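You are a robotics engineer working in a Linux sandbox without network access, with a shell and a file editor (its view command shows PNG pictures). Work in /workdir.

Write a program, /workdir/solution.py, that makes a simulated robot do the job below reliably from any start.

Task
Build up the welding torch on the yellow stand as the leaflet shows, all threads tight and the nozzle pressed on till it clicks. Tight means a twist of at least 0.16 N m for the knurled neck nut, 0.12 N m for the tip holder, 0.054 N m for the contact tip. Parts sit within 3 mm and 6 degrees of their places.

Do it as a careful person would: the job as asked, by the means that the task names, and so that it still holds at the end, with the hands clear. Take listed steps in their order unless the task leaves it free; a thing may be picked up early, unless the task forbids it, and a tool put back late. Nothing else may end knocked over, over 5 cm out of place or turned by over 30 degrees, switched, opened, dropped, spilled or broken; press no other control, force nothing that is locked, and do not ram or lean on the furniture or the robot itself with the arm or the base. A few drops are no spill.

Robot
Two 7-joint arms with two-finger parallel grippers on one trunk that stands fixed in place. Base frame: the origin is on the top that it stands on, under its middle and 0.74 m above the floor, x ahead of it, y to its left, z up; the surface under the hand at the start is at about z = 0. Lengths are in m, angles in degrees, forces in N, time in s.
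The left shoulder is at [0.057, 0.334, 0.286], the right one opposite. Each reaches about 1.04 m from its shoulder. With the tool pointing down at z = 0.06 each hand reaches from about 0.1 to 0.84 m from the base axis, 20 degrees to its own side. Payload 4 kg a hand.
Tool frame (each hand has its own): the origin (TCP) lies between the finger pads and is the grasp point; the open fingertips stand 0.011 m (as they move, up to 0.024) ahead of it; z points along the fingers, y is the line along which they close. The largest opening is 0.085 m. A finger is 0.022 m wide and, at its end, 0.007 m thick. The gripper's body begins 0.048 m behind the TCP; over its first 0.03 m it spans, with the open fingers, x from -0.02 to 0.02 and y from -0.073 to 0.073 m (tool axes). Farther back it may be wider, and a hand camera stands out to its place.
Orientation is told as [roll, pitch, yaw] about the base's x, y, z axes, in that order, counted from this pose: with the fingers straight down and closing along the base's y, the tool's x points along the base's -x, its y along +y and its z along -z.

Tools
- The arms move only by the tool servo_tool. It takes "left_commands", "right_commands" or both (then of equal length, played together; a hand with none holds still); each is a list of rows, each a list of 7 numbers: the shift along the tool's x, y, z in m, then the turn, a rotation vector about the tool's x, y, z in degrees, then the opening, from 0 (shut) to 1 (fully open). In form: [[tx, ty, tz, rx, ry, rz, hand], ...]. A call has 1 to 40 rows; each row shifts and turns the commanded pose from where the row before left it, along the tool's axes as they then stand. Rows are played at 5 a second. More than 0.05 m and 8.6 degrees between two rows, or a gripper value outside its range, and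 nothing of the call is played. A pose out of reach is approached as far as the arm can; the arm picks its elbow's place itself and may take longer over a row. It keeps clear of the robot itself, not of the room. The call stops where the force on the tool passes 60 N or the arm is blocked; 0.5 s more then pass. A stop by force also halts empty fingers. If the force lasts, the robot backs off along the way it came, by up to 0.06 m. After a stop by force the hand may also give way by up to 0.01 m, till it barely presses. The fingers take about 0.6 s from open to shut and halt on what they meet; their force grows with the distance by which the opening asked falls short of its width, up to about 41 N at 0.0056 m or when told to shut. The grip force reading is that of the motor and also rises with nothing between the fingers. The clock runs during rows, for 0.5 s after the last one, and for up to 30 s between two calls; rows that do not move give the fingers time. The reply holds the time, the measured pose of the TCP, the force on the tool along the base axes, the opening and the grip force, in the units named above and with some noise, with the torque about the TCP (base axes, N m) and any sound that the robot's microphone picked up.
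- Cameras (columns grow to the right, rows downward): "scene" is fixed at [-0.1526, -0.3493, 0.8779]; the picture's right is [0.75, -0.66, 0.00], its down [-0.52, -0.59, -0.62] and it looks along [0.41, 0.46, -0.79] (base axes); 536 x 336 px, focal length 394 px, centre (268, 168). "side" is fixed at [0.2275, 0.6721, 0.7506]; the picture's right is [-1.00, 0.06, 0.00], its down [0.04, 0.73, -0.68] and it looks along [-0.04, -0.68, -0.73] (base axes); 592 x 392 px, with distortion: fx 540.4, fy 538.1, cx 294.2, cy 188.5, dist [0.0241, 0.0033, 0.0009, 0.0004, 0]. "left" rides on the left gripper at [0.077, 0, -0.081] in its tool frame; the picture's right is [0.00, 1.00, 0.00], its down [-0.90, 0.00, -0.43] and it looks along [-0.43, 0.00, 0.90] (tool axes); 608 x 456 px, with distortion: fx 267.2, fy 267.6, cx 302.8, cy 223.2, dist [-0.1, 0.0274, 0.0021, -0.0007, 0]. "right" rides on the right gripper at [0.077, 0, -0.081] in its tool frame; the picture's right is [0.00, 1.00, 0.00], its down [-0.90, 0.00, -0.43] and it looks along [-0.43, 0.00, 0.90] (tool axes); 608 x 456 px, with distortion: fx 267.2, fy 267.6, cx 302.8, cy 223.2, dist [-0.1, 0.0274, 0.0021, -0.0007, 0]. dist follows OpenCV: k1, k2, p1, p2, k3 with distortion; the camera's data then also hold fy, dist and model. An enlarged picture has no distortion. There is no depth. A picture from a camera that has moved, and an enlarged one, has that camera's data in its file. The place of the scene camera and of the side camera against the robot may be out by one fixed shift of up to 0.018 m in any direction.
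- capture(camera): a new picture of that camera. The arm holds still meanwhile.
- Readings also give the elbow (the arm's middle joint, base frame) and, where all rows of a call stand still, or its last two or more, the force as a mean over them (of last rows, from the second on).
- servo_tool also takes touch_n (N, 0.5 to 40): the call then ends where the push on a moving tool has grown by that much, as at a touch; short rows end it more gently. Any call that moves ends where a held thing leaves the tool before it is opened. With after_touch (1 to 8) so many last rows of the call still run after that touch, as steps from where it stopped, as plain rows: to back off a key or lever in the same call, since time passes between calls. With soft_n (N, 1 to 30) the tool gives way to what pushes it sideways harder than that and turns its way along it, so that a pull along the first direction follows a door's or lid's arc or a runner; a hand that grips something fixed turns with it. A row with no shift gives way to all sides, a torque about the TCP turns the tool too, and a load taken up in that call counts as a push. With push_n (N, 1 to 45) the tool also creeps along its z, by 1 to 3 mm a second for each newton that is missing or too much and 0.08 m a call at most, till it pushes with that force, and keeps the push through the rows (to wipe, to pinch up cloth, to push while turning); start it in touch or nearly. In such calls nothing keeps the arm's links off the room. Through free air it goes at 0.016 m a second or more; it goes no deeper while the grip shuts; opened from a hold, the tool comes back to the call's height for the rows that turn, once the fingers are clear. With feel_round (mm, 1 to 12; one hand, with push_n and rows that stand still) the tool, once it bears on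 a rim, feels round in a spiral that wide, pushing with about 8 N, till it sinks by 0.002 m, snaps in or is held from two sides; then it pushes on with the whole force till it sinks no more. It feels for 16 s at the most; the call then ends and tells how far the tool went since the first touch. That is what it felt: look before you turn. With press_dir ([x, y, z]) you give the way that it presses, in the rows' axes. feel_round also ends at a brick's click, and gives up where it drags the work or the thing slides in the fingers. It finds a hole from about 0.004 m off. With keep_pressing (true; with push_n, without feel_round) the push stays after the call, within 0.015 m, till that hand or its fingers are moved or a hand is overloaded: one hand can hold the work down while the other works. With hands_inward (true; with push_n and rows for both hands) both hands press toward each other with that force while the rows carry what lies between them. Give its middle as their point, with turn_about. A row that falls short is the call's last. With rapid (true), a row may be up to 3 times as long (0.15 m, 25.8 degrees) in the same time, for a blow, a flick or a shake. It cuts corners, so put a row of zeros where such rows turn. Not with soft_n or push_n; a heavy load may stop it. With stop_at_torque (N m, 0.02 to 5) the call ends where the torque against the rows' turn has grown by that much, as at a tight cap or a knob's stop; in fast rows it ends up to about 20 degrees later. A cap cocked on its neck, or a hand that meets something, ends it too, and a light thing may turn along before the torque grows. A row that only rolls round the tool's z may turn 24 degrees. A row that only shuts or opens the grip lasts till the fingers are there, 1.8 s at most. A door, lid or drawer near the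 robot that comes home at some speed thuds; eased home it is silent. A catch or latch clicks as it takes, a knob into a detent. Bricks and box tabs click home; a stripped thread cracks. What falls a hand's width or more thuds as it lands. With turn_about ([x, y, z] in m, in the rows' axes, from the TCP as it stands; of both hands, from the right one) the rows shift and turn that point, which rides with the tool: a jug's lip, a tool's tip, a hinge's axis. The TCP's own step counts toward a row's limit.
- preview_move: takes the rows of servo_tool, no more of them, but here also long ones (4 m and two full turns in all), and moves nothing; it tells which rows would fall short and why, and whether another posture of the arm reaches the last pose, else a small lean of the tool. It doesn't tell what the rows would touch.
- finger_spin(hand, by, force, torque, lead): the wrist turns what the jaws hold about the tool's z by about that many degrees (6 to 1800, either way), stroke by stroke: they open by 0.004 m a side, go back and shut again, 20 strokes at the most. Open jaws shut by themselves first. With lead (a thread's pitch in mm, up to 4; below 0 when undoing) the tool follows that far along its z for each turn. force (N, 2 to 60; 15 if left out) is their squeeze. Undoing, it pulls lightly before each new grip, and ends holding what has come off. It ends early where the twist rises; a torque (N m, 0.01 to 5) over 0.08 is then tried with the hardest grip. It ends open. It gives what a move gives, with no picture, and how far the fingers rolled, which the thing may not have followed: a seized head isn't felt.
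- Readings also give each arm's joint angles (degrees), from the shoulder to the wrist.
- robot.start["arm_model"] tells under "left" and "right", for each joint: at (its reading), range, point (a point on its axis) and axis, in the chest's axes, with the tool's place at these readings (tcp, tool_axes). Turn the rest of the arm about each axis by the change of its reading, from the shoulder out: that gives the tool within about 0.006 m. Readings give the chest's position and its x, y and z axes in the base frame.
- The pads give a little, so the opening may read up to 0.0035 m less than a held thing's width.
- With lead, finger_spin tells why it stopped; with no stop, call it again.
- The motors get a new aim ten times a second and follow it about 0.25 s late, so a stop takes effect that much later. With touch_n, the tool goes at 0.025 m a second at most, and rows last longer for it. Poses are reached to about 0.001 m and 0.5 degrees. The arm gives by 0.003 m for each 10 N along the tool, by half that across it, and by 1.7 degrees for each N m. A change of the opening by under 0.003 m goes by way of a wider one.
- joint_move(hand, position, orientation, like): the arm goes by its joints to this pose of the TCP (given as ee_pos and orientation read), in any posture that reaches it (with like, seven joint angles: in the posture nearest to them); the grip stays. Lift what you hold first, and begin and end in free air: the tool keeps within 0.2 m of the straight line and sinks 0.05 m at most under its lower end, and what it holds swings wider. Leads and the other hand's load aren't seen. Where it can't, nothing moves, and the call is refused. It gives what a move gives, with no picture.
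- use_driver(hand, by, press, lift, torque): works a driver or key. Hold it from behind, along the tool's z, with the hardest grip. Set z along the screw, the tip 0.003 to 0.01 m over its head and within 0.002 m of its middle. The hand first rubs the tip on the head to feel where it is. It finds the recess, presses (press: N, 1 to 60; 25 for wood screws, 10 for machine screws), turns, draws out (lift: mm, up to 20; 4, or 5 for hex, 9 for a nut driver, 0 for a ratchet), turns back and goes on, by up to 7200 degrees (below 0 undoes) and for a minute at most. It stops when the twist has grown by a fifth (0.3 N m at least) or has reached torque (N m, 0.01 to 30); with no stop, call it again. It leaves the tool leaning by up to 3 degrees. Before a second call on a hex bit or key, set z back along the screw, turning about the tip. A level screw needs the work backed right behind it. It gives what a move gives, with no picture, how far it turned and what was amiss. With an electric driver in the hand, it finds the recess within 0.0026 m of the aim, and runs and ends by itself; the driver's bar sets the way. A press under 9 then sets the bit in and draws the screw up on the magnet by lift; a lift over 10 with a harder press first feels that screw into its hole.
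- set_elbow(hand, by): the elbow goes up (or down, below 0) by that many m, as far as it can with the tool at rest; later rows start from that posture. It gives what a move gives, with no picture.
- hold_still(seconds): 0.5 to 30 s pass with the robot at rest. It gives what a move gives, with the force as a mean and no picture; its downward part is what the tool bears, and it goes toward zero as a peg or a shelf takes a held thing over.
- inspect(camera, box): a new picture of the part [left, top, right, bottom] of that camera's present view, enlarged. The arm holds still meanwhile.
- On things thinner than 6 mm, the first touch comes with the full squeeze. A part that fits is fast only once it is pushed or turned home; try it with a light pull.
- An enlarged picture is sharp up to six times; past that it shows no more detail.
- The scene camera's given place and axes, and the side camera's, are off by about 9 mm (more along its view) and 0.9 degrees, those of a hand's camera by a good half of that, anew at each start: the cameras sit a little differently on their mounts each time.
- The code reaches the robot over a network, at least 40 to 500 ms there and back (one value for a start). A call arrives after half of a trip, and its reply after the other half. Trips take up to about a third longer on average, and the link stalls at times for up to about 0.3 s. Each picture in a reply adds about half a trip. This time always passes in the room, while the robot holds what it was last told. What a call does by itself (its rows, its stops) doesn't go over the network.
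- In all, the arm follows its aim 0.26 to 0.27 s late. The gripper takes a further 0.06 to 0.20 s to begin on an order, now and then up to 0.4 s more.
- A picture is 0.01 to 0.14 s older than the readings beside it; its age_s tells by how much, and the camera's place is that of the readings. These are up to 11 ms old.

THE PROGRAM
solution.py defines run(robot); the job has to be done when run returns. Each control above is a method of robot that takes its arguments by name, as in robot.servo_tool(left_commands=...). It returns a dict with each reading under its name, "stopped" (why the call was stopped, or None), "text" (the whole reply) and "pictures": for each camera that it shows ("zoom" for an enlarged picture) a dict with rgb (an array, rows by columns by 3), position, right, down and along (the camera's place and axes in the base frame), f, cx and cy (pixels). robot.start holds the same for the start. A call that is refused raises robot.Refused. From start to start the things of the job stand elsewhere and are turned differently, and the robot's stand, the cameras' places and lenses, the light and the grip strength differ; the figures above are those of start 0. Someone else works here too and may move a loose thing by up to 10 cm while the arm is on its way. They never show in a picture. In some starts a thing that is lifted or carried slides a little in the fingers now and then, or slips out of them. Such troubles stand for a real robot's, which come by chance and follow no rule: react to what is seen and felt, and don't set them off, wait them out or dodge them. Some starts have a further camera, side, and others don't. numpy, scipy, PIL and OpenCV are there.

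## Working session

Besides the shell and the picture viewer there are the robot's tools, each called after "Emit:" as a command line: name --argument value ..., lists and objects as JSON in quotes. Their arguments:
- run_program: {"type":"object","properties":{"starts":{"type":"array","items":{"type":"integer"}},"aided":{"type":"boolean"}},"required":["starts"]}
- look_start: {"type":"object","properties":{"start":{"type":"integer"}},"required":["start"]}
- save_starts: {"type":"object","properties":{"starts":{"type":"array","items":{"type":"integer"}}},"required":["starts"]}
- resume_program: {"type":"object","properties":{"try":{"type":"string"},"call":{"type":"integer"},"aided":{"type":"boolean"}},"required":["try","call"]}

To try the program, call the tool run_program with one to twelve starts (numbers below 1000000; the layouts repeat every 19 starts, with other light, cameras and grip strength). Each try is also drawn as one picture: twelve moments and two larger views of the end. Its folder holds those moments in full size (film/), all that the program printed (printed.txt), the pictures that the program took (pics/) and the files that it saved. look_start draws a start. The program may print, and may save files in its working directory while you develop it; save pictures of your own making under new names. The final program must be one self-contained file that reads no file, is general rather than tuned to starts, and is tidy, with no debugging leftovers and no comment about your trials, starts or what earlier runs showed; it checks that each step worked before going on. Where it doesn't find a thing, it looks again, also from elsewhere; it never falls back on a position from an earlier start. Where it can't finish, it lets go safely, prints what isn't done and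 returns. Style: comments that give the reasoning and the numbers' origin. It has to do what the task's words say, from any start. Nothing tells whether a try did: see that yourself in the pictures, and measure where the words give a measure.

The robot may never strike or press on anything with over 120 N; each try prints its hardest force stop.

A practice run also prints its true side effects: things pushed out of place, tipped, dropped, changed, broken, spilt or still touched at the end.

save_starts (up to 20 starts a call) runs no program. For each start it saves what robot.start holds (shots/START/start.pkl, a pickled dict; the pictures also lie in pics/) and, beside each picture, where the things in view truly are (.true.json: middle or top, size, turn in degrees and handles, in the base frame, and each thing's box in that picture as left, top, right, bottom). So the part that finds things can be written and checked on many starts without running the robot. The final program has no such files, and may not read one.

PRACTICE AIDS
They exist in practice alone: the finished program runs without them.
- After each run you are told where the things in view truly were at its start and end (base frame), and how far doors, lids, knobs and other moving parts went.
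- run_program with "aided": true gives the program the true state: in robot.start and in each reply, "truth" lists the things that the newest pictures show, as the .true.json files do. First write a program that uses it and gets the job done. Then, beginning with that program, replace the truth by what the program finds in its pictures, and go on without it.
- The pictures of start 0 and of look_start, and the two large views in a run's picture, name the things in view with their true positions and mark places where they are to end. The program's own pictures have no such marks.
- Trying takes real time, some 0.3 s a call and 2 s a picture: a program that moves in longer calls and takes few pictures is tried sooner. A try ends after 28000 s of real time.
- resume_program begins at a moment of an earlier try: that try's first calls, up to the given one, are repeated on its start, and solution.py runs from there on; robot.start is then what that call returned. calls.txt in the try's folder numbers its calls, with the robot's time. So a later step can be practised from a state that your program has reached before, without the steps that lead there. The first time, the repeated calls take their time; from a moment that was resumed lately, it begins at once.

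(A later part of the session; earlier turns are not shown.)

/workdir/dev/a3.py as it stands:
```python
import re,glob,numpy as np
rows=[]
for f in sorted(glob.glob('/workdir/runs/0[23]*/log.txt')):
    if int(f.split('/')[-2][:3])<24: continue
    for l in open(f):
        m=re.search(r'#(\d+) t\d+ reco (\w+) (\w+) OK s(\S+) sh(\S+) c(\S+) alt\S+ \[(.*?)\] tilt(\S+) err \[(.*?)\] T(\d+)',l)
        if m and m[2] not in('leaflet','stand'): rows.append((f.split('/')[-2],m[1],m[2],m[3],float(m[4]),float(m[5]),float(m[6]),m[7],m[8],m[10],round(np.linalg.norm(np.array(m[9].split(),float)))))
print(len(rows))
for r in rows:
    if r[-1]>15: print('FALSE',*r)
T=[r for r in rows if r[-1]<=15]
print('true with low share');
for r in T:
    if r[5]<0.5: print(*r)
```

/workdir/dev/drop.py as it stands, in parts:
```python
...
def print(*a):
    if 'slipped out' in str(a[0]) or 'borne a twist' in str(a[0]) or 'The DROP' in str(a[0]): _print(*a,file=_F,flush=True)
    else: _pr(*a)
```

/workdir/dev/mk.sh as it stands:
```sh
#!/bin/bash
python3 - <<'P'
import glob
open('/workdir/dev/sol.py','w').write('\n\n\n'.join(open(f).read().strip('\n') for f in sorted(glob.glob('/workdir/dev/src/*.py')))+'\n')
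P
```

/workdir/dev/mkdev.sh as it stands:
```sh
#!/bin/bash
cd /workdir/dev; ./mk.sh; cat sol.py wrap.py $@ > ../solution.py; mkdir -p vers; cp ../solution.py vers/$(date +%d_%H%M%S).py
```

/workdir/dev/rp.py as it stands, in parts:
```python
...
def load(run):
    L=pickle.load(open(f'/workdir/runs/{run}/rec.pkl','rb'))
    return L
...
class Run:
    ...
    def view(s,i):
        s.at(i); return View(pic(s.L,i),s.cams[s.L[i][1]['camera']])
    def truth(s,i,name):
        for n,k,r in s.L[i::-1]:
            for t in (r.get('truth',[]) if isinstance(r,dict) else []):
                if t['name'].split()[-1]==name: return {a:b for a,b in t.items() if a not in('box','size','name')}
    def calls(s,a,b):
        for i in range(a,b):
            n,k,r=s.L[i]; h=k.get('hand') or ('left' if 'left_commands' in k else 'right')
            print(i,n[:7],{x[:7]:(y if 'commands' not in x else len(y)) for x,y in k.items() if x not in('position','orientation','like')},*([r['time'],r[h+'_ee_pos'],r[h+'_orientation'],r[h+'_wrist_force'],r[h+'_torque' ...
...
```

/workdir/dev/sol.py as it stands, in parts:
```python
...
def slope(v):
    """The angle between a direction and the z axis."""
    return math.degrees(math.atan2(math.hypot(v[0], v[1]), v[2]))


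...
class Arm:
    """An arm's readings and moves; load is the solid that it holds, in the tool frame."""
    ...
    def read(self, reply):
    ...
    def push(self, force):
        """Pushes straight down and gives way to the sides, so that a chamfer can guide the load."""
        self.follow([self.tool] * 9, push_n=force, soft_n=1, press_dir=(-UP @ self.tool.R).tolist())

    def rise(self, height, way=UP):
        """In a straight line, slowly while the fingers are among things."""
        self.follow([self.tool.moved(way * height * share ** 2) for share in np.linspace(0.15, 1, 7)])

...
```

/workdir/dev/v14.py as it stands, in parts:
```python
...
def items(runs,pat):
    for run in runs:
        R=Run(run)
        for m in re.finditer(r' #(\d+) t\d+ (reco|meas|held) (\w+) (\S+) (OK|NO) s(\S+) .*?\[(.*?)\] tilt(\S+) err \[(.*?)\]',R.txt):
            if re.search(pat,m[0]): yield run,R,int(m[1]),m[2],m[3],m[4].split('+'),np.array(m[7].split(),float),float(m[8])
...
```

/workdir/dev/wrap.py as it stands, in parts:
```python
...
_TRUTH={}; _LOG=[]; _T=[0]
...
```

```bash
cd /workdir/runs; grep -n "DROP\|^PLAN\|^The" 038_start127/log.txt | cut -c1-130; awk '/The contact tip is on/{p=1} p' 038_start127/log.txt | tail -22 | cut -c1-190; cd ../dev; python a3.py | grep "FALSE 038"
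```

```text
19:PLAN torch neck right lean 10 [ 0.7218 -0.0567  0.08  ] q [22. 61. 49.  1. 60. -4.] open 0.027 way 1.00 place 0
23:The DROP torch neck way [0.6098, -0.0601, 0.2358]
24:The torch neck: it slipped out of the fingers.
34:PLAN torch neck left lean 50 [ 0.5056 -0.0289  0.0281] q [-51.  49. 118. 132.  32.  15.] open 0.027 way 1.00 place 0
39:The torch neck is on.
40:PLAN knurled neck nut left lean 30 [ 0.1651 -0.164   0.0274] q [ -94.   44.  113.   75.   27. -132.] open 0.047 way 1.00 place 
54:The knurled neck nut has borne a twist of 0.20 N m.
56:The knurled neck nut is on.
57:PLAN insulator left lean 0 [ 0.2594 -0.1176  0.0303] q [-66.  44.  97.   0.  38.  -4.] open 0.031 way 1.00 place 0
59:The DROP insulator rise [0.2595, -0.1192, 0.0695]
60:The insulator: it slipped out of the fingers.
67:PLAN insulator left lean 0 [ 0.2596 -0.1203  0.0303] q [-66.  45.  97.   0.  39. -36.] open 0.031 way 1.00 place 0
75:The insulator is on.
76:PLAN tip holder right lean 0 [ 0.5401 -0.2726  0.0406] q [ 7. 43. 98.  0. 39. -7.] open 0.022 way 1.00 place 0
85:The tip holder has borne a twist of 0.18 N m.
87:The tip holder is on.
88:PLAN gas diffuser right lean 0 [ 0.2925 -0.0039  0.0284] q [ 55.  38. 115.   0.  27. -98.] open 0.029 way 1.00 place 0
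90:The DROP gas diffuser rise [0.2942, -0.0029, 0.0683]
91:The gas diffuser: it slipped out of the fingers.
98:PLAN gas diffuser right lean 0 [0.2934 0.0054 0.0264] q [ 55.  39. 114.   0.  28.  12.] open 0.029 way 1.00 place 0
103:The gas diffuser is on.
104:PLAN contact tip right lean 20 [ 0.821  -0.0774  0.0349] q [21. 72. 35. -7. 54. 21.] open 0.020 way 1.00 place 0
107:The DROP contact tip way [0.482, -0.082, 0.2735]
108:The contact tip: it slipped out of the fingers.
117:PLAN contact tip right lean -120 [ 0.5032 -0.0853  0.0379] q [23. 64. 57. 10. 88. 17.] open 0.020 way 1.00 place 2
121:PLAN contact tip left lean -30 [ 0.5202 -0.2624  0.024 ] q [ -35.   68.   79. -101.   46.  142.] open 0.020 way 1.00 place 0
130:The contact tip has borne a twist of 0.09 N m.
132:The contact tip is on.
133:PLAN gas nozzle left lean 0 [ 0.2114 -0.2514  0.03  ] q [-75.  55.  71.   0.  54.   9.] open 0.036 way 1.00 place 0
136:The DROP gas nozzle way [0.4005, -0.1619, 0.3089]
137:The gas nozzle: it slipped out of the fingers.
144:PLAN gas nozzle right lean 50 [ 0.4249 -0.3353  0.0318] q [-31.  47. 117.  52.  48.  20.] open 0.036 way 1.00 place 0
150:The gas nozzle: it did not click.
154:The gas nozzle is on.
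155:The torch is built up.
   #454 t1084 servo l [0.4005, -0.1619, 0.3089] F [0.7, 0.8, -0.4] T [0.01, -0.02, -0.01] w 0.0001 heard: thud, thud, thud
The DROP gas nozzle way [0.4005, -0.1619, 0.3089]
The gas nozzle: it slipped out of the fingers.
 #457 t1086 meas nozzle sc+le NO s0.23 sh1.00 c0.16 alt0.00 [ 0.4473 -0.1075  0.2232] tilt11.8 err [ 23.3 233.5 209.2] T90 0.9s
 #460 t1094 meas nozzle le+sc NO s0.17 sh1.00 c0.18 alt0.00 [ 0.4397 -0.1019  0.2206] tilt12.5 err [ 15.7 239.1 206.6] T90 0.9s
 #462 t1094 meas nozzle le+sc NO s0.14 sh1.00 c0.13 alt0.00 [ 0.44   -0.1113  0.2468] tilt0.5 err [ 16.  229.7 232.8] T90 0.8s
 #471 t1107 reco block ri OK s0.83 sh1.00 c0.84 alt0.00 [ 0.6928 -0.0614  0.012 ] tilt0.0 err [-0.2  0.6  0. ] T0 0.2s
 #472 t1107 reco nozzle ri OK s0.88 sh1.00 c0.93 alt0.39 [ 0.4245 -0.3415  0.0133] tilt90.0 err [ 0.5 -0.5 -0.7] T90 0.7s
 #474 t1112 reco nozzle ri OK s0.85 sh1.00 c0.91 alt0.26 [ 0.4242 -0.3409  0.0133] tilt90.0 err [ 0.2  0.1 -0.7] T90 0.2s
PLAN gas nozzle right lean 50 [ 0.4249 -0.3353  0.0318] q [-31.  47. 117.  52.  48.  20.] open 0.036 way 1.00 place 0
 #476 t1119 reco nozzle ri OK s0.88 sh1.00 c0.91 alt0.23 [ 0.424  -0.3426  0.0133] tilt90.0 err [ 0.  -1.6 -0.7] T90 0.2s
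 #483 t1137 held nozzle ri+sc OK s0.60 sh1.00 c0.67 alt0.00 [ 0.4409 -0.1109  0.3278] tilt0.5 err [-0.1  0.1  0.8] T0 1.4s
   #487 t1150 servo r [0.4272, -0.0971, 0.2162] F [0.4, -0.7, -1.6] T [0.06, 0.04, 0.01] w 0.0271 row 22: TOUCH
 #492 t1156 meas nozzle ri+le OK s0.67 sh1.00 c0.50 alt0.00 [ 0.4423 -0.1072  0.2234] tilt3.0 err [0.3 2.8 4.4] T3 1.1s
   #495 t1168 servo r [0.4413, -0.1093, 0.2751] F [-0.2, -0.3, 0.0] T [0.02, 0.05, 0.01] w 0.01 row 17: TOUCH
The gas nozzle: it did not click.
 #499 t1172 meas nozzle ri+le OK s0.87 sh1.00 c0.77 alt0.00 [ 0.442  -0.1105  0.2139] tilt4.5 err [-0.  -0.5  0.9] T4 1.0s
   #502 t1182 servo r [0.4425, -0.1093, 0.2675] F [-1.6, -0.7, 3.7] T [-0.03, 0.05, 0.0] w 0.01 heard: snap row 21: TOUCH
 #506 t1186 meas nozzle ri+le OK s0.94 sh1.00 c0.76 alt0.00 [ 0.4416 -0.1103  0.2101] tilt4.9 err [-0.4 -0.3  1.1] T5 0.9s
The gas nozzle is on.
The torch is built up.
real 1795 cpu 104 sim 1194.3 calls 509 mb 373
FALSE 038_start151 43 neck le 0.53 0.72 1.0  0.5984 -0.1147  0.0193 92.0 0 301
FALSE 038_start151 54 holder si 0.67 1.0 0.34  0.9728 -0.1982  0.014  0.0 0 361
FALSE 038_start151 73 neck le 0.51 1.0 1.0  0.5864 -0.074   0.0231 72.0 0 325
```

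```bash
cd /workdir/dev; export OMP_NUM_THREADS=1; cat > a4.py <<'E'
import pickle,glob,sys,collections
C=collections.defaultdict(collections.Counter)
for d in sorted(glob.glob('/workdir/runs/'+sys.argv[1]+'_start*/rec.pkl')):
    L=pickle.load(open(d,'rb')); T={}
    for n,k,r in L:
        if isinstance(r,dict):
            for t in r.get('truth',[]): T[t['name']]=t
    for n,t in T.items():
        if t['centre'][2]>0.09: C[n][t['tilt']]+=1
for n,c in C.items(): print(n,sorted(c.items()))
E
python a4.py '03[2-8]'; cat > v44.py <<'E'
from rp import *
R=Run('038_start127'); R.calls(486,505)
for i in range(486,508): t=R.truth(i,'nozzle'); print(i,t['centre'],t['tilt'],'| ins',R.truth(i,'insulator')['centre'],R.truth(i,'insulator')['tilt'],'| dif',R.truth(i,'diffuser')['centre'],R.truth(i,'diffuser')['tilt'])
cv2.imwrite('m.png',np.hstack([cv2.resize(R.view(k).rgb,(400,300)) for k in (491,492,505,506)])[...,::-1])
E
python v44.py | cut -c1-210
```

```text
torch neck [(0, 53), (92, 1)]
insulator [(0, 53)]
gas diffuser [(0, 48), (180, 2)]
knurled neck nut [(0, 53)]
tip holder [(0, 52)]
contact tip [(0, 50)]
gas nozzle [(0, 47), (1, 1), (2, 1), (5, 1)]
leaflet [(0, 54)]
486 servo_t {'right_c': 4} 1144.7 [0.4267, -0.097, 0.2459] [-0.4, 49.2, 134.5] [-0.1, -0.7, -1.0] [0.04, 0.0, 0.03] 0.0271 None 
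487 servo_t {'right_c': 27, 'touch_n': 2.5} 1149.7 [0.4272, -0.0971, 0.2162] [-0.4, 49.2, 134.5] [0.4, -0.7, -1.6] [0.06, 0.04, 0.01] 0.0271 stopped in row 22 (right hand) 
488 servo_t {'right_c': 10, 'push_n': 11, 'soft_n': 1, 'press_d': [-0.7569950556517564, 0.004561699320506152, 0.6534046805909056]} 1152.3 [0.4271, -0.0964, 0.2151] [0.1, 50.3, 134.8] [-0.2, 1.3, 9.6] [-0.08, 0.
489 servo_t {'right_c': 2} 1154.1 [0.4271, -0.0965, 0.2152] [0.1, 50.2, 134.7] [0.1, -0.2, -0.5] [0.0, -0.01, -0.04] 0.0361 None 
490 servo_t {'right_c': 8} 1156.3 [0.4249, -0.099, 0.3221] [0.0, 50.1, 134.7] [0.1, 0.6, -0.6] [0.0, 0.01, 0.0] 0.0361 None 
491 inspect {'camera': 'right', 'box': [168, 203, 437, 405]}
492 inspect {'camera': 'left', 'box': [467, 106, 608, 212]}
493 servo_t {'right_c': 14} 1161.1 [0.4402, -0.1085, 0.311] [0.3, 0.2, 90.1] [0.1, -0.2, -0.2] [-0.01, 0.01, 0.0] 0.0361 None 
494 servo_t {'right_c': 8, 'touch_n': 4} 1163.7 [0.4423, -0.1098, 0.2836] [-0.3, 0.1, 90.1] [-0.4, -0.8, 0.5] [-0.01, -0.02, 0.01] 0.01 None 
495 servo_t {'right_c': 35, 'touch_n': 28} 1167.7 [0.4413, -0.1093, 0.2751] [-0.6, -0.1, 90.1] [-0.2, -0.3, 0.0] [0.02, 0.05, 0.01] 0.01 stopped in row 17 (right hand) 
496 servo_t {'right_c': 8} 1169.9 [0.444, -0.1093, 0.3258] [-0.1, 0.0, 90.1] [-0.2, 0.2, 0.2] [-0.01, 0.02, 0.0] 0.01 None 
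497 servo_t {'right_c': 2} 1171.7 [0.4439, -0.1093, 0.3258] [-0.1, 0.0, 90.2] [-0.2, -0.2, -1.0] [-0.02, 0.02, 0.0] 0.0852 None 
498 inspect {'camera': 'right', 'box': [174, 109, 451, 316]}
499 inspect {'camera': 'left', 'box': [467, 106, 608, 212]}
500 servo_t {'right_c': 5} 1174.5 [0.4385, -0.1096, 0.307] [0.0, 0.1, 88.6] [0.0, 0.5, -0.8] [-0.02, 0.0, -0.01] 0.0852 None 
501 servo_t {'right_c': 8, 'touch_n': 4} 1177.5 [0.4402, -0.1117, 0.2787] [0.0, 0.1, 88.6] [-0.4, 0.1, 0.4] [0.02, 0.0, 0.01] 0.0105 None 
502 servo_t {'right_c': 35, 'touch_n': 28} 1182.2 [0.4425, -0.1093, 0.2675] [-1.1, -0.4, 88.5] [-1.6, -0.7, 3.7] [-0.03, 0.05, 0.0] 0.01 stopped in row 21 (right hand) snap
503 servo_t {'right_c': 8} 1184.4 [0.443, -0.11, 0.3162] [-1.1, -0.4, 88.5] [0.4, 0.0, 0.8] [-0.01, 0.0, 0.01] 0.01 None 
504 servo_t {'right_c': 2} 1186.0 [0.443, -0.1099, 0.316] [-1.1, -0.4, 88.5] [-0.4, -0.3, -0.3] [-0.03, -0.02, -0.01] 0.0847 None 
486 [0.44, -0.111, 0.25] 1 | ins [0.439, -0.11, 0.179] 0 | dif [0.44, -0.11, 0.205] 0
487 [0.441, -0.111, 0.22] 1 | ins [0.439, -0.111, 0.179] 0 | dif [0.44, -0.111, 0.205] 0
488 [0.44, -0.11, 0.219] 0 | ins [0.439, -0.11, 0.179] 0 | dif [0.44, -0.111, 0.205] 0
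489 [0.442, -0.11, 0.219] 3 | ins [0.439, -0.11, 0.179] 0 | dif [0.44, -0.11, 0.205] 0
490 [0.442, -0.11, 0.219] 3 | ins [0.439, -0.11, 0.179] 0 | dif [0.44, -0.11, 0.205] 0
491 [0.442, -0.11, 0.219] 3 | ins [0.439, -0.11, 0.179] 0 | dif [0.44, -0.11, 0.205] 0
492 [0.442, -0.11, 0.219] 3 | ins [0.439, -0.11, 0.179] 0 | dif [0.44, -0.11, 0.205] 0
493 [0.442, -0.11, 0.219] 3 | ins [0.439, -0.11, 0.179] 0 | dif [0.44, -0.11, 0.205] 0
494 [0.442, -0.11, 0.219] 3 | ins [0.439, -0.11, 0.179] 0 | dif [0.44, -0.11, 0.205] 0
495 [0.442, -0.11, 0.213] 4 | ins [0.439, -0.11, 0.179] 0 | dif [0.44, -0.11, 0.205] 0
496 [0.442, -0.11, 0.213] 4 | ins [0.439, -0.11, 0.179] 0 | dif [0.44, -0.11, 0.205] 0
497 [0.442, -0.11, 0.213] 4 | ins [0.439, -0.11, 0.179] 0 | dif [0.44, -0.11, 0.205] 0
498 [0.442, -0.11, 0.213] 4 | ins [0.439, -0.11, 0.179] 0 | dif [0.44, -0.11, 0.205] 0
499 [0.442, -0.11, 0.213] 4 | ins [0.439, -0.11, 0.179] 0 | dif [0.44, -0.11, 0.205] 0
500 [0.442, -0.11, 0.213] 4 | ins [0.439, -0.11, 0.179] 0 | dif [0.44, -0.11, 0.205] 0
501 [0.442, -0.11, 0.213] 4 | ins [0.439, -0.11, 0.179] 0 | dif [0.44, -0.11, 0.205] 0
502 [0.444, -0.109, 0.21] 6 | ins [0.441, -0.11, 0.179] 1 | dif [0.442, -0.11, 0.205] 1
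503 [0.442, -0.11, 0.209] 5 | ins [0.439, -0.11, 0.179] 0 | dif [0.441, -0.11, 0.205] 0
504 [0.442, -0.11, 0.209] 5 | ins [0.439, -0.11, 0.179] 0 | dif [0.441, -0.11, 0.205] 0
505 [0.442, -0.11, 0.209] 5 | ins [0.439, -0.11, 0.179] 0 | dif [0.441, -0.11, 0.205] 0
506 [0.442, -0.11, 0.209] 5 | ins [0.439, -0.11, 0.179] 0 | dif [0.441, -0.11, 0.205] 0
507 [0.442, -0.11, 0.209] 5 | ins [0.439, -0.11, 0.179] 0 | dif [0.441, -0.11, 0.205] 0
```

View /workdir/dev/m.png

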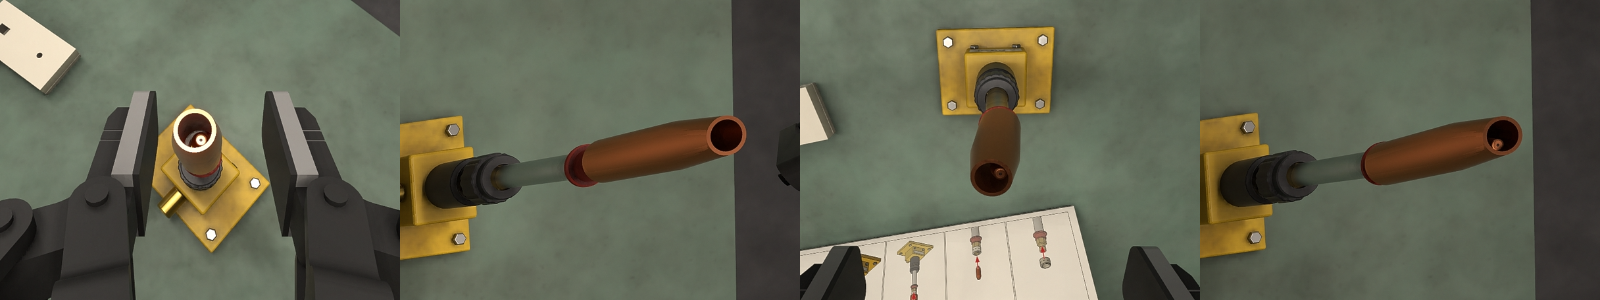

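```bash
cd /workdir/dev; cat > x1.py <<'E'

def _st(arm,tag):
    t=_TRUTH['gas nozzle']; _print(tag,arm.tool.p,'F',arm.force,'tilt',round(slope(-arm.tool.axis),1),arm.heard,t['centre'],t['tilt'])
def _run(robot):
    arm=Arm.__new__(Arm); arm.robot,arm.name,arm.load=robot,'right',None; arm.read(robot.start); arm.opening=0.01
    for k in range(3):
        arm.push(25); _st(arm,'push')
    arm.rise(0.02); _st(arm,'up')
E
./mkdev.sh x1.py
```

```text
(no output)
```

Emit:
resume_program --try "038_start127" --call 502 --aided true

```text
start 127: the program ran to its end; ended at 1192 s after 4 calls; force stops 0; side effects: ts nozzle was dropped, not set down; ts neck was dropped, not set down; picture: runs/039_start127/film.png
truly, at the start (base frame, m): torch neck middle [0.722, -0.057, 0.065], turned 11.0 degrees; insulator middle [0.259, -0.119, 0.007], turned -32.0 degrees; gas diffuser middle [0.293, -0.004, 0.007], turned -17.0 degrees; knurled neck nut middle [0.172, -0.165, 0.01], turned -135.0 degrees; tip holder middle [0.539, -0.27, 0.014], turned 104.0 degrees; contact tip middle [0.825, -0.078, 0.016], turned -102.0 degrees; gas nozzle middle [0.211, -0.25, 0.034], turned -21.0 degrees; leaflet middle [0.531, 0.191, 0.133], turned 10.0 degrees; nylon block middle [0.693, -0.062, 0.012], turned 11.0 degrees
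truly, at the end (base frame, m): torch neck middle [0.44, -0.11, 0.138], turned 178.0 degrees; insulator middle [0.439, -0.11, 0.179], turned 30.0 degrees; gas diffuser middle [0.44, -0.11, 0.205], turned -105.0 degrees; knurled neck nut middle [0.44, -0.11, 0.098], turned -111.0 degrees; tip holder middle [0.44, -0.11, 0.2], turned -168.0 degrees; contact tip middle [0.44, -0.11, 0.224], turned -21.0 degrees; gas nozzle middle [0.439, -0.11, 0.208], turned -50.0 degrees; leaflet middle [0.531, 0.191, 0.133], turned 10.0 degrees; nylon block middle [0.693, -0.062, 0.012], turned 11.0 degrees
push [ 0.4394 -0.11    0.266 ] F [-2.3 -0.5 22.7] tilt 0.8  [0.442, -0.109, 0.209] 2
push [ 0.4362 -0.1107  0.2659] F [-2.3 -1.  24.8] tilt 1.2  [0.44, -0.11, 0.209] 0
push [ 0.4351 -0.1105  0.2658] F [-0.9  0.8 24.8] tilt 1.1  [0.439, -0.11, 0.208] 0
up [ 0.4322 -0.1128  0.2718] F [ 0.3 -0.2  0.4] tilt 0.6  [0.439, -0.11, 0.208] 0
real 46 cpu 1 sim 1192.2 calls 5 mb 98
```

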